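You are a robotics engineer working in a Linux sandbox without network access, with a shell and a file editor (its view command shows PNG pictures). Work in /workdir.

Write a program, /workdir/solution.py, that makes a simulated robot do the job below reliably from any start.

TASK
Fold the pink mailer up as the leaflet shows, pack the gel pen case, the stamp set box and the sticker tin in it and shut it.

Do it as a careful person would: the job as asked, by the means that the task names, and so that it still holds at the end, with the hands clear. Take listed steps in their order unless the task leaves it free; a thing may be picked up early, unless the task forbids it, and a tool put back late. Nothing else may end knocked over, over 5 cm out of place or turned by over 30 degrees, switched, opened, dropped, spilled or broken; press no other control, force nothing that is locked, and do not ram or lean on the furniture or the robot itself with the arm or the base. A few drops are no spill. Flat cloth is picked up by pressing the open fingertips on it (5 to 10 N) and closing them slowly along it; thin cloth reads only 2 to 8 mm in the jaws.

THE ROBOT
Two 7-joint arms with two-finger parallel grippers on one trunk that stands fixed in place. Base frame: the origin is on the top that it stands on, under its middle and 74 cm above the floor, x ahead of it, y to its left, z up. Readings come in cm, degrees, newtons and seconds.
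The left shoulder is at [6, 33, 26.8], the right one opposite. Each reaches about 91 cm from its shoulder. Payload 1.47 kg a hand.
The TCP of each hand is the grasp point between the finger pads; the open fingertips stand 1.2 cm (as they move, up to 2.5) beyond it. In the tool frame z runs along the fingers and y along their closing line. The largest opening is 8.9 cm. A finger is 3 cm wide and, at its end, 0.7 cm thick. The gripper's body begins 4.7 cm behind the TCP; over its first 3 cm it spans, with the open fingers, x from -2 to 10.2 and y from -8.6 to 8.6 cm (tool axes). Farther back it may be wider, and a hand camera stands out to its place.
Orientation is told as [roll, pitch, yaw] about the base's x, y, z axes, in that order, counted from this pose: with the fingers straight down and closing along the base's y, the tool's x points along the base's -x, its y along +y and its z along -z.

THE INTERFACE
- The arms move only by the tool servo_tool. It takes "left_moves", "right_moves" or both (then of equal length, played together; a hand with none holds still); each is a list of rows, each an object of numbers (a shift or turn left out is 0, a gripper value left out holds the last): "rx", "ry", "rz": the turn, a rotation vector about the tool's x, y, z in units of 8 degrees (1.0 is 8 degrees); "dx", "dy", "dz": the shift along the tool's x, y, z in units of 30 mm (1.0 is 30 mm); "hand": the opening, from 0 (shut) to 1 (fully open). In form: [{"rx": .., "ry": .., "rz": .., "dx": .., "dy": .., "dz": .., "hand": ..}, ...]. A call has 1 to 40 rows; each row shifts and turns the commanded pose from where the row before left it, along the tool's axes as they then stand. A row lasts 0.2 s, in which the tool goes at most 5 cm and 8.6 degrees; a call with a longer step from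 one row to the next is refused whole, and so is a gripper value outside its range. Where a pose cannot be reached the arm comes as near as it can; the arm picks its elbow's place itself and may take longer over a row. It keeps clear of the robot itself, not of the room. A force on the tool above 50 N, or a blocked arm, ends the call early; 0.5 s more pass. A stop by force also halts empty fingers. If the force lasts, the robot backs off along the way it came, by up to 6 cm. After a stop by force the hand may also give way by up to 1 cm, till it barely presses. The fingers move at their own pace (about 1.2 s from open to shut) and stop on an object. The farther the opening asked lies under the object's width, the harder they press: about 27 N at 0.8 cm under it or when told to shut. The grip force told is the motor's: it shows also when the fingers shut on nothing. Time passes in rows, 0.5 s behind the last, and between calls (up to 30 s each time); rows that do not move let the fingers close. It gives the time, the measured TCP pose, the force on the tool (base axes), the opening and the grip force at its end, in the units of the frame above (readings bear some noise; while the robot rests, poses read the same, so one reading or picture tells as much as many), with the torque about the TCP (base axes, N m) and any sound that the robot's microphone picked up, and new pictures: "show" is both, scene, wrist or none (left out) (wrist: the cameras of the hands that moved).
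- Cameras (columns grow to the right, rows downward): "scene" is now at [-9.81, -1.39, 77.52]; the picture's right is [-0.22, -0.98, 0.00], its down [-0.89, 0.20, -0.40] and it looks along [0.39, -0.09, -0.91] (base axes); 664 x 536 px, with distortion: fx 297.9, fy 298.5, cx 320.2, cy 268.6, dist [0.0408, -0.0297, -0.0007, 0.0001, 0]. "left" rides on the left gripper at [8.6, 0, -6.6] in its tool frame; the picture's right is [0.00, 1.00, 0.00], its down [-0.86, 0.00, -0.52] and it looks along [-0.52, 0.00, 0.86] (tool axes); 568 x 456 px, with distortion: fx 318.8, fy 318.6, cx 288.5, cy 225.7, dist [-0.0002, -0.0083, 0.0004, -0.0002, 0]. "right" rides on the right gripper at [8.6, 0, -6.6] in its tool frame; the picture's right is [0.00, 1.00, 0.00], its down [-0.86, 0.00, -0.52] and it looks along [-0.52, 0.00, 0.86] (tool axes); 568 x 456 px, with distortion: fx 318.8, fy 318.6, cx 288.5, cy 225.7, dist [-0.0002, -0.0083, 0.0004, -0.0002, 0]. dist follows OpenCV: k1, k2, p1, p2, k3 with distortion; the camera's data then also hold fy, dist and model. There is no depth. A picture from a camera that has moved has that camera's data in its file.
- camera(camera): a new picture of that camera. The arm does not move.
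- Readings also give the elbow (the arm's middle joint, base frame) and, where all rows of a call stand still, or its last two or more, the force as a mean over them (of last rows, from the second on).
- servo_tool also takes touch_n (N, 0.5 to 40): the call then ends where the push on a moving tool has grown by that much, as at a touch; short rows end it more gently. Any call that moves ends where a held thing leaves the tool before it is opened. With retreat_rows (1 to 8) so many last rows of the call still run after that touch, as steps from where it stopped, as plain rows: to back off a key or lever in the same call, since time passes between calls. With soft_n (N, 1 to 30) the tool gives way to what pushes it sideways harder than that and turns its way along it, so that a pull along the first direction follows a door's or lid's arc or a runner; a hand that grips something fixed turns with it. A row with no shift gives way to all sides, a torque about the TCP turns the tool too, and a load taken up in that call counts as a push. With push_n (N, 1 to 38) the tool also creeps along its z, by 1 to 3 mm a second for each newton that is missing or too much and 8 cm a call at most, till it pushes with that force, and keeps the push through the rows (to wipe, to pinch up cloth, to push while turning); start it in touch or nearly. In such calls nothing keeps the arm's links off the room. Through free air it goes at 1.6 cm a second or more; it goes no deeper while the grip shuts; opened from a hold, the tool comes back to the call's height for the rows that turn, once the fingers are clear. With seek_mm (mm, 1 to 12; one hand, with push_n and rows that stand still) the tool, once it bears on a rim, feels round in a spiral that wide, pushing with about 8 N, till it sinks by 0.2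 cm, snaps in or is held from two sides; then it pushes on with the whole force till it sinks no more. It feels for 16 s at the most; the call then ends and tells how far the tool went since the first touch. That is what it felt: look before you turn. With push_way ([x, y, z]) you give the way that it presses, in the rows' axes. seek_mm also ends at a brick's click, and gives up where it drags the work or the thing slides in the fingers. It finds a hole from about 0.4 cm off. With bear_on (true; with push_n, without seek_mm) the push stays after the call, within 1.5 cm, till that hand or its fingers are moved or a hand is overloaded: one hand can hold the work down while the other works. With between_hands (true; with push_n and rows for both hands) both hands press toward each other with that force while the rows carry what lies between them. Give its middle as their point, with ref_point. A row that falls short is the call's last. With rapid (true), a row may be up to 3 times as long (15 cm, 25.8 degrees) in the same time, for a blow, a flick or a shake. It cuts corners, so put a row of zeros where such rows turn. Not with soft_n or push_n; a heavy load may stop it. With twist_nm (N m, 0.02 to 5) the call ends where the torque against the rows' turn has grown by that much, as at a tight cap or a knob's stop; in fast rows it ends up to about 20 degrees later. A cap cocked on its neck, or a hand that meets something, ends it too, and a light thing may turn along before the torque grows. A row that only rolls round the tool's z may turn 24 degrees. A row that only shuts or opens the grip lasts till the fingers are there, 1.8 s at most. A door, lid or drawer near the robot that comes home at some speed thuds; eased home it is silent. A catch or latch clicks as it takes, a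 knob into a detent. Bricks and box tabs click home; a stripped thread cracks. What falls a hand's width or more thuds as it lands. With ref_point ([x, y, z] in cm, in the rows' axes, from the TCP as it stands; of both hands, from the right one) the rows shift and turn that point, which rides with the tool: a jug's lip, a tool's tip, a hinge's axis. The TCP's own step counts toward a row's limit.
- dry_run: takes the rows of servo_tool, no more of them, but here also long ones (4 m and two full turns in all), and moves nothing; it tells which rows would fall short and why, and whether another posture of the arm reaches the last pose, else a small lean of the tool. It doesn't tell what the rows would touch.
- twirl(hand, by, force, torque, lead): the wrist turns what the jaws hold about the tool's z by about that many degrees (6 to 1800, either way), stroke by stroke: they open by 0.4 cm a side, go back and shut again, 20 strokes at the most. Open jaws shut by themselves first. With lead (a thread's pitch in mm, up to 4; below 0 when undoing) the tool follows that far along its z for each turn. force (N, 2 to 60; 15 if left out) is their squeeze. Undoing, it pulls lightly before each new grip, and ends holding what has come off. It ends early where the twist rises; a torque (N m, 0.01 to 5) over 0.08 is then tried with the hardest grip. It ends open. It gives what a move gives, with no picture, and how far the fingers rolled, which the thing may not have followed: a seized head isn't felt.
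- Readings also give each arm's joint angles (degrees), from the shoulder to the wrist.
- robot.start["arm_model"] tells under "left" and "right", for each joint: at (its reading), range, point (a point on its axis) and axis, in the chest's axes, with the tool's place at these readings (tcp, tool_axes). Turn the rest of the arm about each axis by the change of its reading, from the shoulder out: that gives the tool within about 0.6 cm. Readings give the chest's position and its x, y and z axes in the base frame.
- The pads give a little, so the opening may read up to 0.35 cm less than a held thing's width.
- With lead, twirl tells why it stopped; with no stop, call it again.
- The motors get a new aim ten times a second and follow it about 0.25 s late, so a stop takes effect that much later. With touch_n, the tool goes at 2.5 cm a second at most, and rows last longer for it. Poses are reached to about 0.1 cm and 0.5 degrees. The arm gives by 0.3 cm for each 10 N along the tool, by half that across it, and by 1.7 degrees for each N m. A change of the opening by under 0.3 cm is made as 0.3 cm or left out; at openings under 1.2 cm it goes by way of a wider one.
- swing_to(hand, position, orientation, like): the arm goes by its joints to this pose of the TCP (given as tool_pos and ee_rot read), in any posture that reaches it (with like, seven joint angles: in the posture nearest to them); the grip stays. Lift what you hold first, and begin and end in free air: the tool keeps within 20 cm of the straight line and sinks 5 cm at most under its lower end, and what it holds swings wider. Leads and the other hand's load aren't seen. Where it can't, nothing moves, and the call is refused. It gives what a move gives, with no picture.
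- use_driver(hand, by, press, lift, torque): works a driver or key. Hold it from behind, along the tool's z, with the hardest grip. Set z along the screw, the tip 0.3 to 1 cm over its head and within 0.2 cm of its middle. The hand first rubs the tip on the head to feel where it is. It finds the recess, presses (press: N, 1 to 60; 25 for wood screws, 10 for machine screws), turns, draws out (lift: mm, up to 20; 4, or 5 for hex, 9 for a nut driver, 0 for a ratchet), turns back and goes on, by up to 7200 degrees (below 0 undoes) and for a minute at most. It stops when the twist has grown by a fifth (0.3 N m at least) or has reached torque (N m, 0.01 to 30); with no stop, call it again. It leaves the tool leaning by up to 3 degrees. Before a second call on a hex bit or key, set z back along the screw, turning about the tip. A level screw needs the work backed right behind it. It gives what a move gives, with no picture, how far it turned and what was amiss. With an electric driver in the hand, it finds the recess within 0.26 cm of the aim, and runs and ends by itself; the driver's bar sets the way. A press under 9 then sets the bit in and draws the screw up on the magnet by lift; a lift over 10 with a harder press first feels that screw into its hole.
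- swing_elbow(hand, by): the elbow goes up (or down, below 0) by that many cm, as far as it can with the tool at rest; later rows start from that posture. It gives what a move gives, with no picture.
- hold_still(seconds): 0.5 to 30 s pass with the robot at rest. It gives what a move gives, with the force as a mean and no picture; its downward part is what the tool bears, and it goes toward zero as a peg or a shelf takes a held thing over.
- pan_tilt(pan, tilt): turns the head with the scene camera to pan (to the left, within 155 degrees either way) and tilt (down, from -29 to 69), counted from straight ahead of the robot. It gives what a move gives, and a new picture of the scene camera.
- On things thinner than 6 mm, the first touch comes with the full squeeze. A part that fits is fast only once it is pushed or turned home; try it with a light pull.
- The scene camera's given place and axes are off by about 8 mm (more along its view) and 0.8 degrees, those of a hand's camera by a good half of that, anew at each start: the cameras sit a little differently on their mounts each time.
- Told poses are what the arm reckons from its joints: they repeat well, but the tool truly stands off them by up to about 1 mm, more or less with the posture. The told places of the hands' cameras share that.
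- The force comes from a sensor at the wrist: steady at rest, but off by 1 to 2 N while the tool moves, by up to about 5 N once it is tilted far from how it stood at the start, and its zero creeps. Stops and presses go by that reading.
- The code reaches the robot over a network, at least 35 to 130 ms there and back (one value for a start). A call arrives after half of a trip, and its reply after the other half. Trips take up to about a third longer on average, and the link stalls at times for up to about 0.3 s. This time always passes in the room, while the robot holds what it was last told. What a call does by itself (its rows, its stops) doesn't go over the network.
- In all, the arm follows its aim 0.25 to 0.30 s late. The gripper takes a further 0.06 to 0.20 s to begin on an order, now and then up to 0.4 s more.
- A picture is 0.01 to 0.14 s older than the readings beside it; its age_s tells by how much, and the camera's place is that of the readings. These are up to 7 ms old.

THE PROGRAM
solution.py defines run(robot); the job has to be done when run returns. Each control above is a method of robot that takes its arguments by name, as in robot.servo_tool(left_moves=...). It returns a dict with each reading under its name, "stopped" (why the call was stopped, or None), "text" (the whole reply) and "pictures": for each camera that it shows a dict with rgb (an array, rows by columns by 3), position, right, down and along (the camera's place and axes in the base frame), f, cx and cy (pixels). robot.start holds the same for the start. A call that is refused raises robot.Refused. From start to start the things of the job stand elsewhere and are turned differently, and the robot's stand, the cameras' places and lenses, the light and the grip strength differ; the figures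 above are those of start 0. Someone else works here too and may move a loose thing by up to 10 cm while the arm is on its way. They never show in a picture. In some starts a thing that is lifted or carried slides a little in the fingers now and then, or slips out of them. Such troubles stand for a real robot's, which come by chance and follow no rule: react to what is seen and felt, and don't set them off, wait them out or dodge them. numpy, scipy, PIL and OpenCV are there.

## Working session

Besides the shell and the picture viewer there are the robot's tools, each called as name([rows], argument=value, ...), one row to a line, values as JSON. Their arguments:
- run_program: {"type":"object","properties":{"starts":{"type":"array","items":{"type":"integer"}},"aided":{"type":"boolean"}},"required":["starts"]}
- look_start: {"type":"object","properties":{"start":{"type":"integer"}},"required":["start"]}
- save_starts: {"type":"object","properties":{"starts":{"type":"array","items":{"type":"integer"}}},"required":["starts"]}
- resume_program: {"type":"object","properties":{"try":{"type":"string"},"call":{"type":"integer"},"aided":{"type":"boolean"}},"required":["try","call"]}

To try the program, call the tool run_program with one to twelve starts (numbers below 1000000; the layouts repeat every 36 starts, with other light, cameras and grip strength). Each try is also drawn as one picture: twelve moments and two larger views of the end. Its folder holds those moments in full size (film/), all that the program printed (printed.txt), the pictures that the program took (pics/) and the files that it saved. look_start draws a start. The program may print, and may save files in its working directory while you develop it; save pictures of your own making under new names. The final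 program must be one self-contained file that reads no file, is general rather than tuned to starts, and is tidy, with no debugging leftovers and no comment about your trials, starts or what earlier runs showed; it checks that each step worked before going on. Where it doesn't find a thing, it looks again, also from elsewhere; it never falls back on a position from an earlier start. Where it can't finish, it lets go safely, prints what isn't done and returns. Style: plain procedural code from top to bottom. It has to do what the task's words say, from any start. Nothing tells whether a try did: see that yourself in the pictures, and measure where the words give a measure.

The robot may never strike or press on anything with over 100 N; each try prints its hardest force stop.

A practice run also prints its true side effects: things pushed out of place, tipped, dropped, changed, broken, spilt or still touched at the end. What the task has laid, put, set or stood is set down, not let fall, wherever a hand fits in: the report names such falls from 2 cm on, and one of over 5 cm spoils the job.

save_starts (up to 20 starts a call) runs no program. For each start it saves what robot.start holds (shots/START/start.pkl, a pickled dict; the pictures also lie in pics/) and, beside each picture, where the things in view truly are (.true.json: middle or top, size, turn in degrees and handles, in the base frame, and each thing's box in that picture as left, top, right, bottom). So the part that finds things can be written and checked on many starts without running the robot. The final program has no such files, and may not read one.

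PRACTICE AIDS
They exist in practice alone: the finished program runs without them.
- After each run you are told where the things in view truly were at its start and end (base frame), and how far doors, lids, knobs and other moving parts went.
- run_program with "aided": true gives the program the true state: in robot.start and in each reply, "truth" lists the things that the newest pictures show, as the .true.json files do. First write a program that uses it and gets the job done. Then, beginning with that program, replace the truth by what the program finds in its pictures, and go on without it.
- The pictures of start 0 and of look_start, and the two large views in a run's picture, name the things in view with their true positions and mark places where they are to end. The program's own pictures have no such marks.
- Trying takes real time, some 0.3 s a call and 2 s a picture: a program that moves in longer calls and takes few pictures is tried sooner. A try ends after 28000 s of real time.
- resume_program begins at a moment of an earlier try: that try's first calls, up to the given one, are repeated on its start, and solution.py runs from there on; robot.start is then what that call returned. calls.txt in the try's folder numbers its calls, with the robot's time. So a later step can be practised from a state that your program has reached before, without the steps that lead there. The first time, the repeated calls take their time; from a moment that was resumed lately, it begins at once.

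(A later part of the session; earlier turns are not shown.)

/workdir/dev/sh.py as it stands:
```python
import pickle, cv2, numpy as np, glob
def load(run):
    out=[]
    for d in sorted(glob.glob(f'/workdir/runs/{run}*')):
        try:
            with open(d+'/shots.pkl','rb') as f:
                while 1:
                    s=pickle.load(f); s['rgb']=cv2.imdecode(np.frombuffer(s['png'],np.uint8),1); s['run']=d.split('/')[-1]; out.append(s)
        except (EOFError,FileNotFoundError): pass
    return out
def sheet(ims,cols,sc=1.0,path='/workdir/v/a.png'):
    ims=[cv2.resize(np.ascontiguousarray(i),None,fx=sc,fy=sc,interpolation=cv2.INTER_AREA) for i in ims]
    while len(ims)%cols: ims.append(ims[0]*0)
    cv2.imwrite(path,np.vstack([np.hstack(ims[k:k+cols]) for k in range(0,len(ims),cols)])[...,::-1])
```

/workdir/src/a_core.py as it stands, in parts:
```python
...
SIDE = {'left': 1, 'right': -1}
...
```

```bash
cd /workdir; cat src/e_ways.py src/f_plan.py
```

```text
# ---------------------------------------------------------------- the hands' ways round the mailer
# A way is a list of waypoints in the mailer's frame, for the left hand. The right hand takes its mirror image.

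MIRROR = np.diag([1.0, -1.0, 1.0, 1.0])
RIM, LIFTED = 7.0, 75
HINGE = np.array([-HALF_DEPTH, 0, 6.89])


def sided(hand, way):
    return way if hand == 'left' else [(MIRROR @ T @ MIRROR, width) for T, width in way]


def leaning(lean, camera=X, ahead=0.0):
    """Tool axes with the wrist leaning out to the side, and perhaps a little to the front."""
    return turn(Y, ahead) @ tool_axes(Z * cos(lean) + Y * sin(lean), camera)


def pokes(points, lean=52):
    """Shut fingers that come in from the side."""
    return [fingers_at(point, leaning(lean)) for point in points]


def prop(point, axes):
    """Shut fingers with their lowest corner on a point."""
    return fingers_at(point, axes, 0.0, -np.sign(np.round(axes[2, :2], 3)) * [1.4, 0.6])


def pad(x, y, z, tilt, width=FULL, lean=0.0):
    """The front finger's tip on a point, the hand closing across the front wall."""
    axes = leaning(lean, Y, tilt)
    return fingers_at([x, y, z], axes, width, (0, width / 2 * np.sign(axes[0, 1])))


def front_pinch(y=4.0, z=3.0, width=0.0, angle=90):
    """Fingers on either side of the front wall, which stands at an angle."""
    T, _ = fingers_at([HALF_DEPTH, y, z], leaning(15, Y), max(width, CARD))
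    return about([HALF_DEPTH, 0, CARD / 2], Y, 90 - angle) @ T, width


def straddle(x, y, z, width):
    """Fingers on either side of a side wall."""
    return fingers_at([x, y, z], leaning(0, X, 4), width)


def roller(y, z, lean, width):
    """The inner finger's tip on a point, the hand closing across a side wall."""
    axes = leaning(lean, X, 4)
    return fingers_at([0.5, y, z], axes, width, (0, -np.sign(axes[1, 1]) * width / 2))


def on_rim(y, z):
    return fingers_at([0, y, z], leaning(20, Y), FULL, (-1.5, 0))


def edges(points, y=2.0, edge=-1, ahead=6):
    """The rear (-1) or front (1) lower corner of shut fingers on points (x, z)."""
    axes = leaning(50, X, ahead)
    return [fingers_at([x, y, z], axes, 0.0, (1.5 * edge, -0.65 * np.sign(axes[2, 1]))) for x, z in points]


LOOKOUT = pokes([(6, 17, 22)], 25)
OVERLOOK = [fingers_at([-4, 11, 24], leaning(15, -Y))]


def lifting_way(y, start=8):
    """The pad carries the front wall's edge up and ends astride the wall."""
    way = []
    for angle in (8, 16, 24, 32, 42, 52, 62, 73):
        x, z = HALF_DEPTH + 0.15 * sin(angle) + WALL * cos(angle), 0.15 - 0.15 * cos(angle) + WALL * sin(angle)
        bite, lag = np.interp(angle, [32, 50], [0.5, 0.1]), np.interp(angle, [8, 42, 73], [0.7, 0.9, 3.4])
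        late = np.interp(angle, [42, 73], [0, 1])
        if angle >= start:
            way.append(pad(x - bite - lag * sin(15) / cos(15), y + late * (4 - y), max(0.25, z - lag), 15, lean=15 * late))
    return way + [pad(6.75, 4, 2.85, 15, 1.5, 15), front_pinch(angle=LIFTED)]


def tipped(angle):
    """How the front wall moves when the floor is tipped over the back crease and the wall is kept nearly upright."""
    return (shift(z=-np.interp(angle, [60, 90], [0, 0.15])) @ about([-HALF_DEPTH, 0, CARD / 2], -Y, angle)
            @ about([HALF_DEPTH, 0, CARD / 2], -Y, min(5, angle / 9) - angle))


def ear_way(end, wall, up):
    """Round an ear of the front (1) or back (-1) wall, which stands at an angle, folding it in."""
    sweep = [(-2.6 if end > 0 else -3.3, 13.3), (1.0, 13.1), (3.5, 11.6), (5.2, 9.6), (5.0, 7.5), (4.0, 5.9), (2.9, 5.2)]
    return pokes([(end * (HALF_DEPTH + up * cos(wall) - inside * sin(wall)), y,
                   CARD / 2 + up * sin(wall) + max(0, inside - 1.5) * cos(wall)) for inside, y in sweep])


TO_FRONT_EAR = pokes([(8.4, 16, 11)])
TO_BACK_EAR = pokes([(1, 6, 3), (0, 9, 3.5), (0, 12, 5), (-1, 17.5, 4), (-9.5, 17.5, 3)])
FROM_BACK_EAR = pokes([(-2, 5.4, 3), (-1.2, 5.4, 9), (0, 17.5, 11)])
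RIGHTING_BACK = pokes([(-15, 17.5, 12), (-15, 12.8, 12), (-6, 12.8, 13.5), (-11, 12.8, 13.5), (-11, 17.5, 13.5), (0, 17.5, 13)])
UNDER_SIDE = [roller(26, 11, 42, 0), roller(25, 2.8, 42, 0), roller(21.6, 2.8, 42, 0)]
SIDE_UP = [roller(9.7 + 12.3 * cos(a), 12.3 * sin(a), 43, np.interp(a, [10, 85], [0, 5.0])) for a in (25, 40, 55, 70, 85)]
SIDE_OVER = [roller(*row) for row in (
    (9.0, 11.0, 40, 5.0), (7.4, 10.0, 30, 4.8), (6.6, 8.8, 20, 4.6), (6.5, 7.0, 10, 4.5), (6.5, 5.8, 0, 4.4), (6.5, 4.2, 0, 3.9),
    (6.5, 2.3, 0, 3.5), *[(9.8 - width, 2.3, 0, width) for width in np.arange(3.1, 1.2, -0.3)], (8.75, 2.3, 0, 1.0))]


def wing_way(lid, last=1.7):
    """Round a wing of the lid, which leans forward by an angle, folding it in; and the way out again."""
    sweep = [(7, 19), (-2.8, 19), (-2.8, 13), (1.3, 13), (4.0, 11.2), (5.6, 8.6), (5.0, 6.3), (3.6, 4.6), (last, 3.8)]
    tilt = about(HINGE, Y, lid)
    return [pokes(apply(tilt, [(x - HALF_DEPTH, y, 12.5) for x, y in part])) for part in (sweep, [(5.7, 4.5), (8.2, 7), (8.7, 17)])]


def lid_spot(lid, along):
    """A point (x, z) on the lid's outside."""
    return apply(about(HINGE, Y, lid), HINGE + [-CARD / 2, 0, along])[::2]


TUCK_BEND = edges([(9.7, 7.3), (9.7, 4.5), (9.7, 1.8), (8.9, 2.6), (8.0, 4.0), (6.9, 5.8), (5.8, 7.4), (4.4, 7.8)])
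TUCK_ROUND = edges([(6.5, 7.6), (10, 8), (10.5, 14), (6.3, 14.5)])
TUCK_IN = edges([(6.3, 12), (5.6, 10.8), (4.4, 10.3), (4.3, 9), (4.5, 7.5)])
LID_HOME = edges([(7, 8), (7, 14)]) + edges([(4, 14)] + [lid_spot(a, 10) for a in (70, 78, 85, 90, 91.5)], 2, 1, 0)


def item_grasp(end, lean):
    """Fingers across an item, in the frame under its middle, with the camera over one end and the wrist leaning to the other."""
    axes = tool_axes(Z * cos(lean) - end * X * sin(lean), end * X)
    return pose([0, 0, 0.45 + 1.5 * sin(lean)], axes)


# ---------------------------------------------------------------- choosing where to work

COLUMNS = np.array([(6.0, 33.0, 6.3), (6.0, -33.0, 6.3), (-7.0, 0.0, 5.5)])
COARSE_HAND = np.array([(0, 0, 1.2, 1.6), (0, 3, -6.5, 3.2), (0, -3, -6.5, 3.2), (8.8, 0, -6.8, 3.0), (0, 0, -13, 5.5), (0, 0, -25, 5.2)])
STEPS = np.array([1.5, 1.5, 6.0])


def map_room(pictures, B):
    """Notes how far each spot of the table is from its edge and from the low and the tall things on it."""
    seen, pink, dark, table = (layer > 0.5 for layer in map_layers(pictures))
    cells = plane(MAP_CORNER, MAP_SIZE, 1.0, 0.0)
    blank = np.zeros(seen.shape, np.uint8)
    for corners in BLANK_OUTLINES:
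        cv2.fillPoly(blank, [np.round(apply(B, [(*p, 0) for p in corners])[:, 1::-1] - MAP_CORNER[::-1]).astype(np.int32)], 1)
    parts, _ = ndimage.label(ndimage.binary_opening(seen & ~dark, iterations=2))
    top = parts == np.bincount(parts[(blank > 0) & (parts > 0)]).argmax()
    hull = cv2.convexHull(np.argwhere(ndimage.binary_opening(top & table, iterations=1))[:, ::-1].astype(np.int32))
    top = cv2.fillPoly(np.zeros_like(blank), [hull], 1) > 0
    things = ndimage.binary_opening(top & seen & ~table & ~dark & ~ndimage.binary_dilation(blank, iterations=3), np.ones((2, 2)))
    low = np.min([np.linalg.norm(cells - I[:3, 3], axis=-1) for I in STATE['items'].values()], 0) < 12
    STATE['room'] = {'table': ndimage.distance_transform_edt(top) - ndimage.distance_transform_edt(~top)}
    for name, mask in (('low', things & low), ('tall', things & ~low)):
        mask[0, 0] = True
        mask = ndimage.binary_fill_holes(ndimage.binary_closing(mask, iterations=2) | mask)
        STATE['room'][name] = ndimage.distance_transform_edt(~mask) - ndimage.distance_transform_edt(mask)


def room(name, points):
    cells = (points[..., :2] - MAP_CORNER).reshape(-1, 2).T
    return ndimage.map_coordinates(STATE['room'][name], cells, order=1, mode='nearest').reshape(points.shape[:-1])


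def column_gap(points):
    return np.min([np.hypot(points[..., 0] - x, points[..., 1] - y) - radius for x, y, radius in COLUMNS], 0)


def leeway(hand, frames, way):
    """For each frame, the least room (cm) that the arm has along a way: to its limits, the robot and the things around."""
    least = np.full(len(frames), np.inf)
    radii = COARSE_HAND[:, 3]
    for T, _ in way:
        poses = frames @ T
        length, balls = stretch(hand, poses), carried(poses, COARSE_HAND[:, :3])
        gaps = [column_gap(balls) - radii - 3] + [np.hypot(np.maximum(room(name, balls), 0), np.maximum(balls[..., 2] - top, 0)) - radii + 1.5
                                                   for name, top in (('low', 1.5), ('tall', 8))]
        least = np.min([least, LONGEST + 1 - length, length - SHORTEST, (174 - np.abs(wrist_roll(hand, poses))) / 5, *np.min(gaps, 2)], 0)
    return least


def worry(gap, wanted=3.0):
    return np.maximum(wanted - gap, 0) ** 2 + 25 * np.maximum(-gap, 0)


def unease(hand, frames, way):
    return worry(leeway(hand, frames, sided(hand, way)))


def lying_points(names):
    """Points round the edges of those panels whose names hold one of these words."""
    numbers = [number for number, name in enumerate(PANELS) if any(word in name for word in names)]
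    return RIM_POINTS[np.isin(RIM_PANEL, numbers), 0][::6]


def crowding(frames, names):
    """How badly these panels, lying flat, would run into things, or the floor over the table's edge."""
    points = carried(frames, lying_points(names))
    corners = carried(frames, [(*corner, 0) for corner in PANELS['floor'][3]])
    return 2 * worry(np.minimum(room('low', points), room('tall', points)).min(1) - 0.5, 2.0) + worry(room('table', corners).min(1), 2.0)


def lifting_choices():
    """Props on the floor for the helping hand, each with the place where the leading hand then lifts the front wall."""
    return [(prop([-3, y, CARD], turn(Z, back) @ leaning(lean)), 8.5 - y)
            for lean in (35, 48) for y in (4.5, 8.0) for back in (30, 5, 55)]


def tipping_choices():
    """Props on the back wall for the helping hand."""
    return [prop([-10.5, y, CARD], turn(Z, back) @ leaning(lean, -Y)) for lean, back, y in ((40, 45, 5), (48, 30, 6), (48, 12, 7.5))]


def lifting_unease(lead, frames):
    leading = {y: unease(lead, frames, [pad(13, y, 0, 3), pad(13, y, 0.3, 15), front_pinch(angle=LIFTED)]) for y in (4.0, 0.5)}
    return np.array([unease(OTHER[lead], frames, [spot]) + leading[y] + 0.3 * k for k, (spot, y) in enumerate(lifting_choices())])


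def tipping_unease(lead, frames):
    way = [(tipped(angle) @ front_pinch()[0], 0) for angle in (0, 90, 138)]
    swept = column_gap(carried(frames, lying_points(('tuck', 'wing', 'back ear', 'inner')))).min(1)
    return (np.array([unease(OTHER[lead], frames, [spot]) + k for k, spot in enumerate(tipping_choices())])
            + unease(lead, frames, way) + worry(swept - 0.5, 2.0))


def walls_unease(lead, frames):
    both = ear_way(1, 90, 3)[::6] + TO_BACK_EAR[-1:] + [UNDER_SIDE[1], SIDE_UP[-1], SIDE_OVER[-1]]
    return unease(lead, frames, both + [front_pinch()]) + unease(OTHER[lead], frames, both + RIGHTING_BACK[:1])


def grasps():
    return [item_grasp(end, lean) for lean in (0, 20) for end in (1, -1)]


def grasp_leeway(hand, frames):
    """For each grasp and each frame of an item, the room that the arm has, less a toll for leaning."""
    return np.array([leeway(hand, frames, [(shift(z=z) @ G @ shift(z=-2), 0) for z in (3, 12)]) - (k >= 2) for k, G in enumerate(grasps())])


def closing_unease(lead, frames):
    total = unease(lead, frames, [front_pinch(2), wing_way(-15)[0][1], TUCK_BEND[2], LID_HOME[-1]])
    total += unease(OTHER[lead], frames, [wing_way(-15)[0][1], on_rim(9.1, RIM)])
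    putting = {hand: grasp_leeway(hand, frames @ flat_pose(0, 0, 90)).reshape(2, 2, -1).max(1) for hand in HANDS}
    for I in STATE['items'].values():
        taking = {hand: grasp_leeway(hand, I[None]).reshape(2, 2, 1).max(1) for hand in HANDS}
        total += worry(np.max([np.minimum(taking[hand], putting[hand]) for hand in HANDS], (0, 1))) / 2
        x, y, _ = np.einsum('nji,nj->in', frames[:, :3, :3], I[:3, 3] - frames[:, :3, 3])
        total += worry(np.hypot(np.maximum(np.abs(x + 3) - 8.5, 0), np.maximum(np.abs(y) - 14.2, 0)) - 7, 5.0) / 3
    return total


def grid_round(B):
    """Poses of the mailer round its present one."""
    offsets = np.stack(np.meshgrid(*[np.arange(-n, n + 1) for n in (16, 22, 11)], indexing='ij'), -1)
    spots = offsets * STEPS + [B[0, 3], B[1, 3], yaw_of(B)]
    frames = np.tile(np.eye(4), (spots.size // 3, 1, 1))
    frames[:, :2, 3] = spots.reshape(-1, 3)[:, :2]
    frames[:, :3, :3] = Rotation.from_euler('z', spots.reshape(-1, 3)[:, 2:], degrees=True).as_matrix()
    return spots, frames


def cheapest_path(spots, toll, cost):
    """The poses from the grid's middle to where the cost, with the tolls on the way there, is least."""
    toll, cost = toll.reshape(spots.shape[:3]), cost.reshape(spots.shape[:3])
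    start = tuple(np.array(toll.shape) // 2)
    strides = 0.1 * np.linalg.norm(np.indices((3, 3, 3)) - 1, axis=0)
    total = np.full(toll.shape, 1e9)
    total[start] = 0.0
    for _ in range(60):
        total = np.minimum(total, ndimage.grey_erosion(total, structure=-strides, mode='nearest') + toll)
    cell = np.unravel_index(np.argmin(total + cost + 2 * (total > 0)), total.shape)
    STATE['planned'] = total[cell], cost[cell], np.ravel_multi_index(cell, total.shape)
    path = [spots[cell]]
    padded = np.pad(total, 1, constant_values=1e9)
    while cell != start:
        near = padded[tuple(slice(c, c + 3) for c in cell)] + strides
        near[1, 1, 1] = 1e9
        cell = tuple(np.array(cell) + np.unravel_index(np.argmin(near), near.shape) - 1)
        path.append(spots[cell])
    path = np.array(path[::-1])
    path[1:-1] = (path[:-2] + path[1:-1] + path[2:]) / 3
    return [flat_pose(*spot) for spot in path[1:]]


FLAT, WALLED, FORMED = ('floor', 'outer', 'inner', 'back', 'wing', 'tuck'), ('floor', 'outer', 'inner'), ('floor',)


def plan_slide(lead, lying):
    """Where to slide the mailer by its front wall for the next stage, with an eye on the later ones."""
    spots, frames = grid_round(STATE['box'])
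    crowded = crowding(frames, lying)
    cost = closing_unease(lead, frames)
    if lying != FORMED:
        cost = 0.2 * np.minimum(cost, 30) + walls_unease(lead, frames)
    if lying == FLAT:
        cost = 0.2 * np.minimum(cost, 30) + tipping_unease(lead, frames).min(0)
    askew = ((spots[..., 2].ravel() - 5 * SIDE[lead]) / 25) ** 2
    pinch = front_pinch(angle=LIFTED if lying == FLAT else 90)
    return cheapest_path(spots, 0.05 * (crowded + unease(lead, frames, [pinch])), cost + crowded + askew)
```

```bash
cd /workdir; cat src/g_steps.py dev/dev.py dev/mk.py
```

```text
# ---------------------------------------------------------------- finding things

def in_place(hand, way):
    return placed(STATE['box'], sided(hand, way))


def follow(hand, way, step=3.0, swivel=8.0):
    if not move(hand, in_place(hand, way), step, swivel):
        raise Trouble(f'the {hand} hand could not go its way')


def go_to(hand, way, height=0.0):
    """Brings a hand through free air to a waypoint by the mailer."""
    if not travel(hand, eased(hand, in_place(hand, way)[0]), height):
        raise Trouble(f'the {hand} hand could not get to its place')


def raised(waypoint, height):
    return shift(z=height) @ waypoint[0], waypoint[1]


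def survey():
    """Looks over the table from above until the blank and the things to pack are found."""
    move_hands({hand: [(aim(hand)[0], 0.0)] for hand in HANDS})
    pictures, fits = [], {name: (0.25, None) for name in ITEMS}
    for x, y, lean in ((38, 36, 15), (46, 36, 38), (38, 16, 15), (30, 58, 15), (52, 20, 30)):
        for hand in HANDS:
            waypoint = sided(hand, [fingers_at([x, y, 45], tool_axes(Z * cos(lean) - X * sin(lean), X))])[0]
            if len(pictures) < 2 and swing(hand, waypoint) or travel(hand, waypoint):
                pictures.append(take_picture(hand))
                for name in ITEMS:
                    fits[name] = max(fits[name], find_item(pictures[-1], name, MAP_CORNER, MAP_SIZE, 0.4), key=lambda fit: fit[0])
        B = find_blank(pictures) if len(pictures) > 2 else None
        if B is not None and all(I is not None for _, I in fits.values()):
            STATE['items'] = {name: I for name, (_, I) in fits.items()}
            STATE['box'] = fit_mailer(pictures, B, {})[0]
            map_room(pictures, STATE['box'])
            return
    raise Trouble('the blank or one of the things to pack is not to be seen')


def look(hand, loose=(), picture=None):
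    """Updates the mailer's pose and its loose creases from a hand's camera. Tells whether it was seen well."""
    picture = picture or take_picture(hand)
    fits = [fit_mailer([picture], STATE['box'], STATE['folds'], loose)]
    if fits[0][3] < 0.75:
        guesses = [STATE['folds']] + [dict(STATE['folds'], **{name: STATE['folds'].get(name, 0) + change}) for name in loose[:1] for change in (-30, -15, 15, 30)]
        fits += [fit_mailer([picture], STATE['box'], folds, loose) for folds in guesses[1:]]
        fits += [fit_mailer([picture], search_mailer(picture, STATE['box'], folds), folds, loose) for folds in guesses[:1]]
    B, folds, _, share = max(fits, key=lambda fit: fit[3] + 0.1 * (fit is fits[0]))
    STATE['share'] = share
    if share > 0.5:
        STATE['box'], STATE['folds'] = B, folds
    return share > 0.5


def calibrate(lead):
    """Views the flat blank from two sides with each camera, to learn where it lies and how the cameras sit."""
    for _ in range(3):
        pictures, poses = [], []
        for hand in (lead, OTHER[lead]):
            travel(hand, eased(hand, in_place(hand, LOOKOUT)[0]))
        for hand in (lead, OTHER[lead]):
            for way in (OVERLOOK, LOOKOUT):
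                if travel(hand, eased(hand, in_place(hand, way)[0])):
                    picture = take_picture(hand)
                    if look(hand, picture=picture):
                        pictures.append(picture)
                        poses.append(STATE['box'])
        if len(poses) > 1 and max(pose_gap(B, poses[-1]) for B in poses) < 2.5:
            B, _, mounts, share = fit_mailer(pictures, STATE['box'], {}, calibrate=True)
            note('calibrated', len(pictures), round(share, 2), {h: m.round(1) for h, m in mounts.items()})
            if share > 0.7:
                STATE['box'], STATE['mount'] = B, mounts
                return
    raise Trouble('the blank is not to be seen well enough')


# ---------------------------------------------------------------- folding the tray

def set_folds(**angles):
    STATE['folds'].update({name.replace('_', ' '): angle for name, angle in angles.items()})


def feel_down(hand, push, depth):
    """Lowers a hand in small steps, by a depth at most, until it bears on something with this force."""
    zero = force(hand)[2]
    for _ in range(int(depth / 0.12)):
        nudge(hand, -0.12 * Z)
        if force(hand)[2] - zero > push:
            return


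def raise_front(lead):
    """One hand pins the floor; the other works a fingertip under the front wall, raises it and pinches it."""
    helper = OTHER[lead]
    spot, y = lifting_choices()[np.argmin(lifting_unease(lead, STATE['box'][None]))]
    before = STATE['box']
    go_to(lead, [pad(13.4, y + 1, 13, 3)])
    go_to(helper, [raised(spot, 8)])
    if not look(lead) or pose_gap(before, STATE['box']) > 2:
        return False
    follow(helper, [raised(spot, 0.4)], 2.0)
    if not press_down(helper, 27) or not look(lead):
        follow(helper, [raised(spot, 8)])
        return False
    follow(lead, [pad(13.0, y, 1.0, 3), pad(12.9, y, 0.25, 3)])
    feel_down(lead, 2.5, 0.5)
    nudge(lead, STATE['box'][:3, :3] @ X * -1.4, 0.25)
    follow(lead, [pad(HALF_DEPTH + WALL * cos(a) - 1.1, y, WALL * sin(a) - 0.3, 3) for a in (10, 20, 30, 40)])
    follow(lead, [pad(13.5, y, 4, 3), pad(13.5, y, 2, 15), pad(13, y, 0.25, 15)] + lifting_way(y)[:-2])
    follow(lead, lifting_way(y)[-2:], 0.5)
    held = 0.15 < grip(lead, 0) < 0.6
    follow(helper, [raised(spot, 3), raised(spot, 10)])
    if held:
        set_folds(front=LIFTED)
    else:
        grip(lead, 4)
        nudge(lead, 9 * Z)
    return held


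def holding(hand, least=0.15):
    if opening(hand) < least:
        raise Trouble(f'the mailer has slipped from the {hand} hand')


def slide(lead, lying):
    """Slides the mailer by its front wall to a good place for the next stage; the other hand goes along above it."""
    helper = OTHER[lead]
    path = plan_slide(lead, lying)
    note('plan', lying[-1], len(path), [np.round([*B[:2, 3], yaw_of(B)]) for B in path[-1:]], STATE['planned'][:2])
    if path:
        go_to(helper, LOOKOUT)
        G = inverse(STATE['box']) @ aim(lead)[0]
        move_hands({lead: [(B @ G, 0.0) for B in path], helper: [eased(helper, placed(B, sided(helper, LOOKOUT))[0]) for B in path]}, 2.2, 6.0)
        STATE['box'] = measured(lead) @ inverse(G)
        STATE['box'] = flat_pose(*STATE['box'][:2, 3], yaw_of(STATE['box']))
        holding(lead)
    return bool(path)


def check(hand, loose=()):
    """Looks at the mailer from the side, and from above if that shows too little."""
    go_to(hand, LOOKOUT)
    if not look(hand, loose):
        go_to(hand, pokes([(12, 18, 28)], 15))
        if not look(hand, loose):
            raise Trouble('the mailer is not to be seen as it should be')


def raise_back(lead):
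    """Tips the floor over the pinned back wall, so far that the crease keeps most of a right angle."""
    helper = OTHER[lead]
    G = sided(lead, [(inverse(STATE['box']) @ aim(lead)[0], 0.0)])[0][0]
    G = about([HALF_DEPTH, 0, CARD / 2], Y, LIFTED - 90) @ G
    follow(lead, [(G, 0.0)], 1.0, 4.0)
    set_folds(front=90)
    check(helper)
    G = sided(lead, [(inverse(STATE['box']) @ aim(lead)[0], 0.0)])[0][0]
    spot = tipping_choices()[np.argmin(tipping_unease(lead, STATE['box'][None]))]
    go_to(helper, [raised(spot, 12)])
    follow(helper, [raised(spot, 3), raised(spot, 0.4)])
    if not press_down(helper, 15):
        raise Trouble('the back wall could not be pinned')
    follow(lead, [(tipped(a) @ G, 0.0) for a in np.linspace(0, 105, 12)[1:]])
    follow(helper, [(shift(-0.5, 0.5, 1.7) @ spot[0], 0.0), (shift(-4, 15, 20) @ spot[0], 0.0)])
    go_to(helper, pokes([(4, 21, 24)], 25))
    follow(lead, [(tipped(a) @ G, 0.0) for a in (113, 121, 126, 130, 134, 138)])
    wait(10)
    follow(lead, [(tipped(a) @ G, 0.0) for a in np.linspace(138, 0, 15)[1:]])
    holding(lead)
    set_folds(back=67)
    check(helper, ('back',))
    if STATE['folds']['back'] < 55:
        raise Trouble('the back wall does not stay up')


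def fold_ears(hand, up):
    """Folds the two ears on one side in, far enough to spring back to a right angle."""
    follow(hand, TO_FRONT_EAR + ear_way(1, 90, 3))
    wait(3)
    follow(hand, TO_BACK_EAR + ear_way(-1, min(STATE['folds']['back'] + 3, 90), up))
    wait(3)
    follow(hand, FROM_BACK_EAR)
    set_folds(**{hand + ' front ear': 92, hand + ' back ear': 92})


def take_ears(hand):
    """Pinches the two folded ears, takes the mailer over from the other hand and presses it down, which rights the back wall."""
    other = OTHER[hand]
    follow(hand, [straddle(0, 9, 10, 4.0), straddle(-0.2, 9, 2.1, 4.0)])
    follow(hand, [straddle(-0.2, 9.1, 2.1, 1.0)], 0.5)
    grip(hand, 0)
    holding(hand)
    grip(other, 3)
    nudge(other, 8 * Z)
    zero = force(hand)[2]
    for z in np.arange(1.3, -0.7, -0.3):
        follow(hand, [straddle(-0.1, 9.25, z, 0)], 0.3)
        wait(0.5)
        note('  press', round(z, 1), round(force(hand)[2] - zero), round(measured(hand)[2, 3] - tip_length(0), 2))
        if force(hand)[2] - zero > 26:
            break
    wait(3)
    follow(hand, [straddle(-0.1, 9.25, measured(hand)[2, 3] - tip_length(0), 0)], 0.3)
    set_folds(back=87)


def roll_side(hand):
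    """Raises a side wall, rolls it over the ears and presses its tabs into the floor, while the other hand holds the far side."""
    other = OTHER[hand]
    G = sided(other, [(inverse(STATE['box']) @ aim(other)[0], 0.0)])[0][0]
    follow(hand, UNDER_SIDE[:1])
    follow(other, [(shift(z=1.5) @ about([0, HALF_WIDTH, 0], -X, 8) @ G, 0.0)], 1.0, 3.0)
    follow(hand, UNDER_SIDE[1:], 2.0)
    follow(other, [(G, 0.0)], 1.0, 3.0)
    follow(hand, SIDE_UP, 2.0)
    clicks = STATE['clicks']
    follow(hand, SIDE_OVER, 1.0)
    width = grip(hand, 0)
    nudge(hand, -0.3 * Z)
    grip(hand, 3)
    follow(hand, [straddle(0.5, 9.25, 9, 3), straddle(0.5, 9.2, 8.7, 0)])
    grip(hand, 0)
    follow(hand, [straddle(0.5, 9.2, 7.6, 0)])
    press_down(hand, 22)
    nudge(hand, 2.5 * Z)
    note('side', hand, 'width', width, 'clicks', STATE['clicks'] - clicks)
    set_folds(**{hand + ' outer': 90, hand + ' top': 90, hand + ' inner': 90, hand + ' front ear': 90, hand + ' back ear': 90})


def take_side(hand):
    """Pinches a finished side wall and takes the mailer over from the other hand."""
    other = OTHER[hand]
    follow(hand, [straddle(0.5, 9.25, 9.5, 3.5)])
    grip(hand, 3.5)
    follow(hand, [straddle(0.5, 9.25, 2.3, 3.5)])
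    follow(hand, [straddle(0.5, 9.25, 2.3, 1.3)], 0.5)
    grip(hand, 0)
    holding(hand, 0.6)
    grip(other, 3)
    follow(other, [straddle(0, 9.25, 10, 3)])


def bend_lid_back(hand):
    """Leaves the lid leaning back, to make room for a hand in the tray."""
    spots = [apply(about(HINGE, Y, angle), HINGE + [1.7, 3.8, 6.5]) for angle in (0, -15, -30, -45)]
    follow(hand, pokes([(1, 15, 14), (0, 3.8, 13.4)] + spots))
    wait(3)
    follow(hand, pokes([spots[1], (0, 5, 14), (2, 16, 15)]))
    set_folds(lid=-15)


def take_front(hand, y):
    go_to(hand, [front_pinch(y, 10.5, 2.4)])
    grip(hand, 2.4)
    follow(hand, [front_pinch(y, 3, 2.4)])
    follow(hand, [front_pinch(y)])
    grip(hand, 0)
    holding(hand)


def let_go(hand):
    grip(hand, 2.4)
    nudge(hand, 8 * Z)


def fold_tray(lead):
    helper = OTHER[lead]
    for _ in range(3):
        calibrate(lead)
        if raise_front(lead):
            break
    else:
        raise Trouble('the front wall could not be raised')
    slide(lead, FLAT)
    raise_back(lead)
    if slide(lead, WALLED):
        check(helper, ('back',))
    fold_ears(helper, 1.5)
    follow(helper, RIGHTING_BACK)
    set_folds(back=80)
    check(helper, ('back',))
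    take_ears(helper)
    check(lead, ('back',))
    fold_ears(lead, 1.8)
    check(lead, ('back',))
    roll_side(lead)
    take_side(lead)
    check(helper, ('back',))
    roll_side(helper)
    set_folds(back=89)
    bend_lid_back(helper)
    check(helper, ('lid',))
    let_go(lead)
    if plan_slide(lead, FORMED):
        take_front(lead, 4)
        slide(lead, FORMED)
        let_go(lead)


# ---------------------------------------------------------------- packing

CARRY = 30.0


def park(hand):
    bearing = 40 * SIDE[hand]
    out = np.array([cos(bearing), sin(bearing), 0])
    if not travel(hand, fingers_at(shoulder(hand) * [1, 1, 0] + 48 * out + 32 * Z, tool_axes(Z, X)), CARRY):
        raise Trouble(f'the {hand} hand could not get out of the way')


def spot_item(picture, name, near, base=BOARD, reach=14.0):
    """The pose of an item that lies near a place, or None."""
    margin = reach + 9
    fit, I = find_item(picture, name, near[:2, 3] - margin, (2 * margin,) * 2, 0.3, base)
    if fit < 0.2:
        return None
    fit, I = find_item(picture, name, I[:2, 3] - 10, (20, 20), 0.1, base, yaw_of(I) + np.arange(-6, 7))
    STATE['fit'] = fit
    return I if fit > 0.35 else None


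def choose_grasp(I, target):
    """The hand, its grasp on an item and the item's pose at the target that leave the arm the most room."""
    choices = []
    for hand in HANDS:
        taking = grasp_leeway(hand, I[None])[:, 0]
        for flip in (0, 180):
            there = target @ flat_pose(0, 0, flip)
            putting = grasp_leeway(hand, there[None])[:, 0]
            choices += [(min(a, b, 8) + 0.01 * (a + b) - (k >= 2) * 3, hand, G, there) for k, (a, b, G) in enumerate(zip(taking, putting, grasps()))]
    return max(choices, key=lambda choice: choice[0])[1:]


def pack_item(name, level):
    (length, width, height), _ = ITEMS[name]
    I = STATE['items'][name]
    hand, G, _ = choose_grasp(I, STATE['box'] @ flat_pose(0.3, 0, 90, level))
    note('pack', name, hand)
    park(OTHER[hand])
    at = lambda frame, z, w: fingers_at(apply(frame @ G, [0, 0, 0]) + z * Z, (frame @ G)[:3, :3], w)
    wide = width + 2.2
    if not travel(hand, eased(hand, at(I, 13, wide)), CARRY):
        raise Trouble(f'the {name} is out of reach')
    seen = spot_item(take_picture(hand), name, I)
    if seen is None:
        raise Trouble(f'the {name} is not to be seen')
    I = seen @ flat_pose(0, 0, 180 * (seen[:3, 0] @ I[:3, 0] < 0))
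    check_item(name, I)
    move(hand, [at(I, 5, wide), at(I, 0, wide)])
    move(hand, [at(I, 0, width)], 0.5)
    note('grip', grip(hand, 0))
    held = inverse(I) @ aim(hand)[0]
    nudge(hand, 6 * Z, 2.0)
    flips = [STATE['box'] @ flat_pose(0.3, 0, yaw, level) for yaw in (90, -90)]
    there = max(flips, key=lambda F: leeway(hand, F[None], [(held, 0)])[0])
    travel(hand, eased(hand, (shift(z=CARRY - 4) @ there @ held, 0.0)), CARRY, 3.5, carrying=True)
    move(hand, [(shift(z=z) @ there @ held, 0.0) for z in (10, 3)], carrying=True)
    move(hand, [(shift(z=0.25) @ there @ held, 0.0)], 1.0, carrying=True)
    note('put', opening(hand), force(hand).round())
    grip(hand, opening(hand) + 0.8)
    nudge(hand, 16 * Z)
    picture = take_picture(hand)
    look(hand, ('lid',), picture)
    J = spot_item(picture, name, there, level, 4)
    note('in box', None if J is None else np.round([*(inverse(STATE['box']) @ J)[:2, 3], yaw_of(inverse(STATE['box']) @ J) % 180], 1))
    nudge(hand, 8 * Z)


def pack():
    level = CARD
    for name in ITEMS:
        pack_item(name, level)
        level += ITEMS[name][0][2]


# ---------------------------------------------------------------- shutting

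def fold_wing(hand):
    sweep, out = wing_way(STATE['folds']['lid'], 2.0)
    follow(hand, sweep)
    wait(4)
    follow(hand, out)
    set_folds(**{hand + ' wing': 97})


def shut(lead):
    helper = OTHER[lead]
    for hand in HANDS:
        go_to(hand, LOOKOUT, CARRY)
    check(lead, ('lid',))
    take_front(lead, 2)
    check(helper, ('lid',))
    fold_wing(helper)
    check(helper, ('lid', helper + ' wing'))
    go_to(helper, [on_rim(13, 12)])
    grip(helper, FULL)
    follow(helper, [on_rim(9.1, 9), on_rim(9.1, 7.7)])
    press_down(helper, 26)
    let_go(lead)
    check(lead, ('lid',))
    fold_wing(lead)
    check(lead, ('lid', lead + ' wing'))
    start = STATE['folds']['lid']
    behind = lid_spot(start - 12, 9.5)
    follow(lead, edges([(0, 16.4), behind], 19, 1, 0) + edges([behind], 6, 1, 0))
    follow(lead, edges([lid_spot(a, 9.5) for a in (*np.arange(start, 80, 15), 80, 89)], 6, 1, 0), 2.0)
    wait(6)
    follow(lead, edges([(8.9, 7.2)]) + TUCK_BEND, 1.0)
    wait(2)
    follow(lead, TUCK_ROUND, 2.0)
    follow(lead, TUCK_IN, 1.0)
    follow(lead, LID_HOME[:3])
    follow(lead, LID_HOME[3:], 1.0)
    wait(6)
    nudge(lead, 6 * Z)
    nudge(helper, 6 * Z)
    set_folds(lid=90, tuck=90)
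    check(lead, ('lid',))
    go_to(helper, LOOKOUT)


def run(robot):
    begin(robot)
    try:
        survey()
        lead = 'right' if STATE['box'][1, 3] < 0 else 'left'
        fold_tray(lead)
        pack()
        shut(lead)
    except Trouble as why:
        note('TROUBLE', why)
        print('Not done:', why)

import builtins, pickle, time as _time
_log = open('log.txt', 'w')
NCALL = [0]
def note(*a):
    builtins.print(f"[{STATE['reply'].get('time', 0):.0f}s c{NCALL[0]}]", *a, file=_log, flush=True)
class Spy:
    def __init__(s, r): s.r = r; s.Refused = r.Refused; s.start = r.start
    def __getattr__(s, n):
        f = getattr(s.r, n)
        def g(**k):
            NCALL[0] += 1
            out = f(**k)
            if n == 'camera': STATE['truth'] = out.get('truth', [])
            return out
        return g
def begin(robot):
    STATE['robot'] = Spy(robot); STATE['reply'] = robot.start
    load_arms(robot.start if 'arm_model' in robot.start else {'arm_model': AM0, 'chest position': [0, 0, 26.8], 'chest axes': np.eye(3)})
    STATE['aim'] = {h: (measured(h), 0.0 if opening(h) < 1.5 else opening(h)) for h in HANDS}
def true_folds():
    out = {}
    for t in STATE.get('truth', []):
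        if 'now' in t:
            n = t['name'][12:].replace('left', '#').replace('right', 'left').replace('#', 'right')
            for a, b in (('front wall', 'front'), ('back wall', 'back'), ('tuck flap', 'tuck'), ('outer wall', 'outer'), ('inner wall', 'inner'), ('wall top', 'top'), ('lid wing', 'wing')): n = n.replace(a, b)
            out[n] = t['now']
    return out
_short = lambda k: "".join(w[0] for w in k.split()) if " " in k else k
def _off(B, name='pink mailer', turn_=90):
    m = next((t for t in STATE.get('truth', []) if t['name'] == name), None)
    if not m: return '?'
    c = apply(inverse(B), m['centre']); return f"({c[0]:.1f} {c[1]:.1f} z{m['centre'][2]:.1f} y{(m['yaw']-turn_-yaw_of(B)+90)%180-90:.0f} t{m['tilt']})"
def check_item(name, I): note('item', name, 'fit', round(STATE['fit'], 2), 'true at', _off(I, name, 0))
_take = take_picture
def take_picture(hand):
    p = _take(hand); q = {k: v for k, v in p.items() if k not in ('rgb', 'red', 'blue', 'light', 'pink', 'free')}
    import sys; fr = sys._getframe(1); names = []
    while fr and len(names) < 4: names.append(f'{fr.f_code.co_name}'); fr = fr.f_back
    q.update(png=cv2.imencode('.png', p['rgb'])[1].tobytes(), tag='<'.join(n for n in names if n not in ('look', '_look', 'check')), call=NCALL[0], truth=STATE['truth'], folds=true_folds(), box=STATE.get('box'), guess=dict(STATE['folds']), mount=dict(STATE['mount']))
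    with open('shots.pkl', 'ab') as f: pickle.dump(q, f)
    return p
_look = look
def look(hand, loose=(), picture=None):
    before = STATE['box']; ok = _look(hand, loose, picture); d = inverse(before) @ STATE['box']; tf = true_folds()
    note(f"look {hand[0]} {'ok' if ok else 'BAD'} {STATE['share']:.2f} moved({d[0,3]:.1f} {d[1,3]:.1f} {yaw_of(d):.0f})", *[f"{_short(n)}={STATE['folds'].get(n, 0):.0f}" for n in loose], '| true', _off(STATE['box']),
         *[f'{_short(k)}={v:.0f}' for k, v in tf.items() if k in loose or abs(v - STATE['folds'].get(k, 0)) > 4])
    return ok
def _traced(name):
    f = globals()[name]
    def g(*a, **k):
        note('==', name, *[x for x in a if isinstance(x, str)])
        with open('states.pkl', 'ab') as fh: pickle.dump((NCALL[0], name, {k: v for k, v in STATE.items() if k in ('box', 'folds', 'mount', 'items', 'room', 'aim', 'clicks')}), fh)
        return f(*a, **k)
    globals()[name] = g
for _n in ('raise_front', 'raise_back', 'fold_ears', 'take_ears', 'roll_side', 'take_side', 'bend_lid_back', 'pack', 'shut', 'fold_wing'): _traced(_n)
AM0 = {'left': {'at': [28.54, -0.39, 4.26, 113.45, 0.03, 66.97, -147.25], 'range': [[-175.0, 175.0], [-116.0, 118.0], [-175.0, 175.0], [-3.0, 181.0], [-175.0, 175.0], [-95.0, 178.0], [-175.0, 175.0]], 'point': [[6.0, 33.0, 0.0], [6.0, 33.0, 0.0], [5.82, 33.1, 29.3], [10.24, 30.25, 29.34], [39.28, 11.54, 23.06], [39.28, 11.54, 23.06], [45.66, 7.42, 13.35]], 'axis': [[0.0, 0.0, -1.0], [0.4778, 0.8785, 0.0], [0.006, -0.0033, -1.0], [0.5418, 0.8405, 0.0005], [-0.7735, 0.4983, 0.3917], [0.5416, 0.8407, 0.0], [0.0005, -0.0003, 1.0]], 'slides': [False, False, False, False, False, False, False], 'tcp': [45.65, 7.43, -1.63], 'tool_axes': [[-1.0, 0.0008, 0.0005], [0.0008, 1.0, 0.0002], [-0.0005, 0.0003, -1.0]]},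 'right': {'at': [83.06, -34.81, -74.51, 118.07, -34.63, 75.37, -158.36], 'range': [[-175.0, 175.0], [-116.0, 118.0], [-175.0, 175.0], [-3.0, 181.0], [-175.0, 175.0], [-95.0, 178.0], [-175.0, 175.0]], 'point': [[6.0, -33.0, 0.0], [6.0, -33.0, 0.0], [3.98, -49.6, 24.06], [9.14, -49.07, 24.86], [43.08, -40.38, 22.41], [43.08, -40.38, 22.41], [50.15, -37.58, 12.71]], 'axis': [[0.0, 0.0, 1.0], [-0.9927, 0.1208, 0.0], [-0.069, -0.5666, 0.8211], [-0.1696, 0.8177, 0.5501], [0.8999, 0.356, -0.2519], [-0.3679, 0.9299, 0.0], [0.0007, 0.0003, -1.0]], 'slides': [False, False, False, False, False, False, False], 'tcp': [50.16, -37.58, -2.27], 'tool_axes': [[-1.0, 0.0009, -0.0007], [0.0009, 1.0, 0.0003], [0.0007, 0.0003, -1.0]]}}
# mk.py files... : joins src and experiment files into solution.py, with a table that tells the saved starts apart (experiments only)
import sys, glob, pickle, os, numpy as np
cache = pickle.load(open('keys.pkl', 'rb')) if os.path.exists('keys.pkl') else {}
src = ''.join(open(f).read() for f in sorted(glob.glob('../src/*.py'))+['dev.py']+sys.argv[1:])
if 'which(' in src: src += '''
KEYS = %r
def which(robot):
    im = robot.start['pictures']['scene']['rgb']; k = np.r_[im[:268].mean((0, 1)), im[268:].mean((0, 1))]
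    return min(KEYS, key=lambda n: np.abs(k-KEYS[n]).sum())
''' % cache
open('../solution.py', 'w').write(src); compile(src, 'solution.py', 'exec')
```

```bash
cd /workdir/dev; cat off.py q0.py; ls; ls ../runs | tail -5
```

```text
# offline helpers
import sys, glob, time; sys.path.insert(0,'/workdir/dev')
import numpy as np, cv2
def note(*a): print(*a)
for f in sorted(glob.glob('/workdir/src/*.py')): exec(open(f).read())
from sh import load, sheet
STATE['mount']={h:np.zeros(6) for h in HANDS}
def old(s):
    if 'balls' in s: return prepared(s)
    cam=pose(s['position'],np.column_stack([s['right'],s['down'],s['along']]))
    T,w=s['aim'][s['hand']]; b=hand_balls(w); y=33*SIDE[s['hand']]
    balls=np.vstack([np.c_[apply(T,b[:,:3]),b[:,3]]]+[[[6,q,z,6.5] for z in range(0,30,4)] for q in(33,-33)])
    return prepared(dict(s,balls=balls))
def tr(s,n='pink mailer'):
    return next((t for t in s['truth'] if t['name']==n),None)
def tbox(s):
    m=tr(s); return flat_pose(*m['centre'][:2],m['yaw']%180-90) if m else None
def err(B,T):
    d=inverse(T)@B; return f'({d[0,3]:5.2f} {d[1,3]:5.2f} {yaw_of(d):4.1f})'
def overlay(p,B,folds,reach=0.4):
    im=p['rgb'].copy(); im[p['free']<.5]=im[p['free']<.5]//2+np.uint8([0,0,70])
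    for n,T in panel_poses(folds).items():
        cv2.polylines(im,[np.clip(project(p,apply(B@T,[(x,y,.15) for x,y in PANELS[n][3]]))*16,-3e4,3e4).astype(np.int32)],True,(0,255,255),1,cv2.LINE_AA,4)
    for e in match_edges(p,B,folds,None,reach)[2]: cv2.circle(im,(int(e[0]+.5),int(e[1]+.5)),1,(255,255,0),-1)
    return im
from off import *
import pickle, lay
def setup(i):
    st=pickle.load(open(f'../shots/{i}/start.pkl','rb')); STATE['reply']=st; load_arms(st); STATE['mount']['scene']=np.zeros(6)
    p=prepared(dict(st['pictures']['scene'],hand='scene',balls=np.vstack([robot_balls(h)*[1,1,1,1.25] for h in HANDS]+[[[-7,0,z,6] for z in range(0,60,4)]])))
    T=lay.things(i); m=T['pink mailer']; B=flat_pose(*m['centre'][:2],m['yaw']%180-90)
    STATE['items']={n:flat_pose(*T[n]['centre'][:2],T[n]['yaw'],BOARD) for n in ITEMS}
    map_room([p],B)
    # truth for the board, caddy
    cells=plane(MAP_CORNER,MAP_SIZE,1.0,0.0); S=STATE['items']['stamp set box']; q=apply(inverse(S),cells); mask=(abs(q[...,0])<8.3)&(abs(q[...,1])<13.3)
    STATE['room']['low']=ndimage.distance_transform_edt(~mask)-ndimage.distance_transform_edt(mask)
    mask=np.zeros_like(mask); mask[0,0]=1
    for n in ('caddy','burnisher'):
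        if n in T: q=apply(inverse(flat_pose(*T[n]['centre'][:2],T[n]['yaw'])),cells); mask|=(abs(q[...,0])<T[n]['size'][0]/2+.5)&(abs(q[...,1])<T[n]['size'][1]/2+.5)
    STATE['room']['tall']=ndimage.distance_transform_edt(~mask)-ndimage.distance_transform_edt(mask)
    return B
f=lambda B:f'({B[0,3]:3.0f} {B[1,3]:3.0f} {yaw_of(B):3.0f})'
if __name__=='__main__':
  for i in map(int,sys.argv[1:]):
    B=setup(i); t=time.time(); lead='right' if B[1,3]<0 else 'left'
    out=f'{i:2d} {f(B)} lift '+' '.join(f'{h[0]}{lifting_unease(h,B[None]).min():.0f}/{lifting_unease(h,B[None]).argmin()}' for h in (lead,OTHER[lead]))
    for lying,fn in ((FLAT,lambda F:tipping_unease(lead,F).min(0)),(WALLED,lambda F:walls_unease(lead,F)),(FORMED,lambda F:closing_unease(lead,F))):
        STATE['box']=B; path=plan_slide(lead,lying); B=path[-1] if path else B
        out+=f" | {f(B) if path else '     stay    '} p{STATE['planned'][0]:4.1f} u{fn(B[None])[0]:3.0f} c{crowding(B[None],lying)[0]:3.0f}"
    print(out,f'{time.time()-t:.0f}s',flush=True)
dev.py
dev0.py
e1.py
e10.py
e11.py
e12.py
e13.py
e2.py
e3.py
e4.py
e5.py
e6.py
e7.py
e8.py
e9.py
f1.py
f10.py
f11.py
f2.py
f3.py
f4.py
f5.py
f6.py
f7.py
f8.py
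f9.py
g1.py
geo.py
h1.py
ik1.py
keys.pkl
lay.py
lib0.py
log.txt
m046.pkl
maps.py
mk.py
mont.py
off.py
ortho.py
p0.py
p1.py
p2.py
p3.py
q0.py
sh.py
t.py
t2.py
046_start30
046_start6
046_start7
047_start14
048_start37
```

```bash
cd /workdir/dev; python3 - <<'E'
import re
p='../src/f_plan.py'; s=open(p).read()
s=s.replace("""    askew = ((spots[..., 2].ravel() - 5 * SIDE[lead]) / 25) ** 2
""","""    x, y, yaw = spots.reshape(-1, 3).T
    askew = ((yaw - 5 * SIDE[lead]) / 25) ** 2 + (np.maximum(33 - x, 0) / 5) ** 2 + (np.maximum(np.abs(y) - 30, 0) / 12) ** 2
""")
open(p,'w').write(s)
E
python3 mk.py; python3 q0.py 1 4 21 7 29 2>&1 | tail -30
```

```text
 1 ( 34 -19  -6) lift r0/0 l0/1 | ( 40 -19  -0) p 0.4 u  0 c  0 |      stay     p 0.0 u  0 c  0 |      stay     p 0.0 u  0 c  0 7s
 4 ( 26 -30   4) lift r0/0 l0/1 | ( 26 -61 -26) p 2.3 u  2 c  0 | ( 32 -36  -8) p 2.0 u  0 c  0 |      stay     p 0.0 u  0 c  0 8s
21 ( 26 -21 -28) lift r0/0 l282/10 | ( 32  -9 -10) p 1.2 u  1 c  2 | ( 30 -26  -4) p 1.2 u  0 c  0 |      stay     p 0.0 u 24 c  0 8s
 7 ( 37 -55  14) lift r3/10 l1177/0 | ( 42 -48 -10) p 0.8 u  0 c  0 | ( 42 -30 -10) p 1.2 u  0 c  0 |      stay     p 0.0 u  1 c  0 7s
29 ( 28 -53 -14) lift r1/3 l1320/0 | ( 40 -50 -14) p 0.9 u  1 c  0 | ( 19 -44 -14) p 1.8 u 30 c  4 | ( 32 -38  -2) p 1.1 u  0 c  0 8s
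```

run_program(starts=[37], aided=true)

```text
start 37: the program ran to its end; ended at 227 s after 120 calls; force stops 0; side effects: order box right front ear is still touched; order box left front ear is still touched; order box right back ear is still touched; order box left inner is still touched; picture: runs/049_start37/film.png
truly, at the start (base frame, cm): pink mailer middle [34.3, -18.9, 0.2], turned 84.0 degrees; gel pen case middle [21.3, 22.8, 1.4], turned 74.0 degrees; pink mailer inside top [33.9, -18.8, 0.3], turned 84.0 degrees; stamp set box middle [29.5, 20.4, 1.5], turned 74.0 degrees; sticker tin middle [37.6, 18.1, 1.4], turned 74.0 degrees; order board middle [29.5, 20.4, 0.3], turned 74.0 degrees; pink mailer right inner wall middle [36.6, 1.2, 0.2], turned to 0.0 degrees (shut 90.0, open 0.0); pink mailer right outer wall middle [35.8, -6.0, 0.2], turned to -0.0 degrees (shut 90.0, open 0.0); pink mailer right front ear middle [44.5, -8.2, 0.2], turned to -0.0 degrees (shut 90.0, open 0.0); pink mailer right wall top middle [36.2, -2.4, 0.2], turned to 0.0 degrees (shut 90.0, open 0.0); pink mailer front wall middle [43.3, -19.9, 0.2], turned to 0.0 degrees (shut 90.0, open 0.0); pink mailer right back ear middle [26.7, -6.2, 0.2], turned to 0.0 degrees (shut 90.0, open 0.0); pink mailer back wall middle [25.2, -17.9, 0.2], turned to -0.0 degrees (shut 90.0, open 0.0); pink mailer right lid wing middle [17.6, -6.0, 0.2], turned to 0.0 degrees (shut 90.0, open 0.0); pink mailer left front ear middle [41.9, -31.6, 0.2], turned to -0.0 degrees (shut 90.0, open 0.0); pink mailer left outer wall middle [32.8, -31.8, 0.2], turned to -0.0 degrees (shut 90.0, open 0.0)
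truly, at the end (base frame, cm): pink mailer middle [39.7, -18.9, 0.2], turned 86.0 degrees; gel pen case middle [21.3, 22.8, 1.4], turned 74.0 degrees; pink mailer inside top [39.3, -18.9, 0.3], turned 86.0 degrees; stamp set box middle [29.5, 20.4, 1.5], turned 74.0 degrees; sticker tin middle [37.6, 18.1, 1.4], turned 74.0 degrees; pink mailer left front ear middle [42.3, -28.4, 3.4], turned to 89.7 degrees (shut 90.0, open 0.0); pink mailer right front ear middle [43.6, -10.1, 3.4], turned to 94.2 degrees (shut 90.0, open 0.0); pink mailer right back ear middle [36.3, -9.6, 3.9], turned to 95.5 degrees (shut 90.0, open 0.0); pink mailer right outer wall middle [40.6, -6.0, 0.2], turned to 0.7 degrees (shut 90.0, open 0.0); pink mailer left inner wall middle [38.8, -31.7, 1.5], turned to 61.2 degrees (shut 90.0, open 0.0); pink mailer left back ear middle [35.0, -27.8, 3.9], turned to 90.3 degrees (shut 90.0, open 0.0); pink mailer left outer wall middle [38.7, -31.8, 0.2], turned to -0.0 degrees (shut 90.0, open 0.0); pink mailer left wall top middle [38.5, -35.0, 0.5], turned to 107.0 degrees (shut 90.0, open 0.0); pink mailer right wall top middle [40.9, -2.3, 0.2], turned to 0.8 degrees (shut 90.0, open 0.0); pink mailer front wall middle [45.5, -19.3, 3.5], turned to 88.7 degrees (shut 90.0, open 0.0); pink mailer back wall middle [33.1, -18.4, 3.4], turned to 76.2 degrees (shut 90.0, open 0.0)
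truly, parts that move: pink mailer right inner wall turns from 90 (shut) to 0 (open) degrees: 0 at the start, 0 to 0.6 on the way, 0.6 at the end; pink mailer right outer wall turns from 90 (shut) to 0 (open) degrees: -0 at the start, -0.1 to 2.4 on the way, 0.7 at the end; pink mailer right front ear turns from 90 (shut) to 0 (open) degrees: -0 at the start, -0 to 164.2 on the way, 94.2 at the end; pink mailer right wall top turns from 90 (shut) to 0 (open) degrees: 0 at the start, 0 to 0.9 on the way, 0.8 at the end; pink mailer front wall turns from 90 (shut) to 0 (open) degrees: 0 at the start, -41.7 to 92.4 on the way, 88.7 at the end; pink mailer right back ear turns from 90 (shut) to 0 (open) degrees: 0 at the start, 0 to 160.1 on the way, 95.5 at the end; pink mailer back wall turns from 90 (shut) to 0 (open) degrees: -0 at the start, -0 to 137 on the way, 76.2 at the end; pink mailer right lid wing turns from 90 (shut) to 0 (open) degrees: 0 at the start, 0 to 1.4 on the way, 1.3 at the end
Not done: the mailer has slipped from the right hand
```

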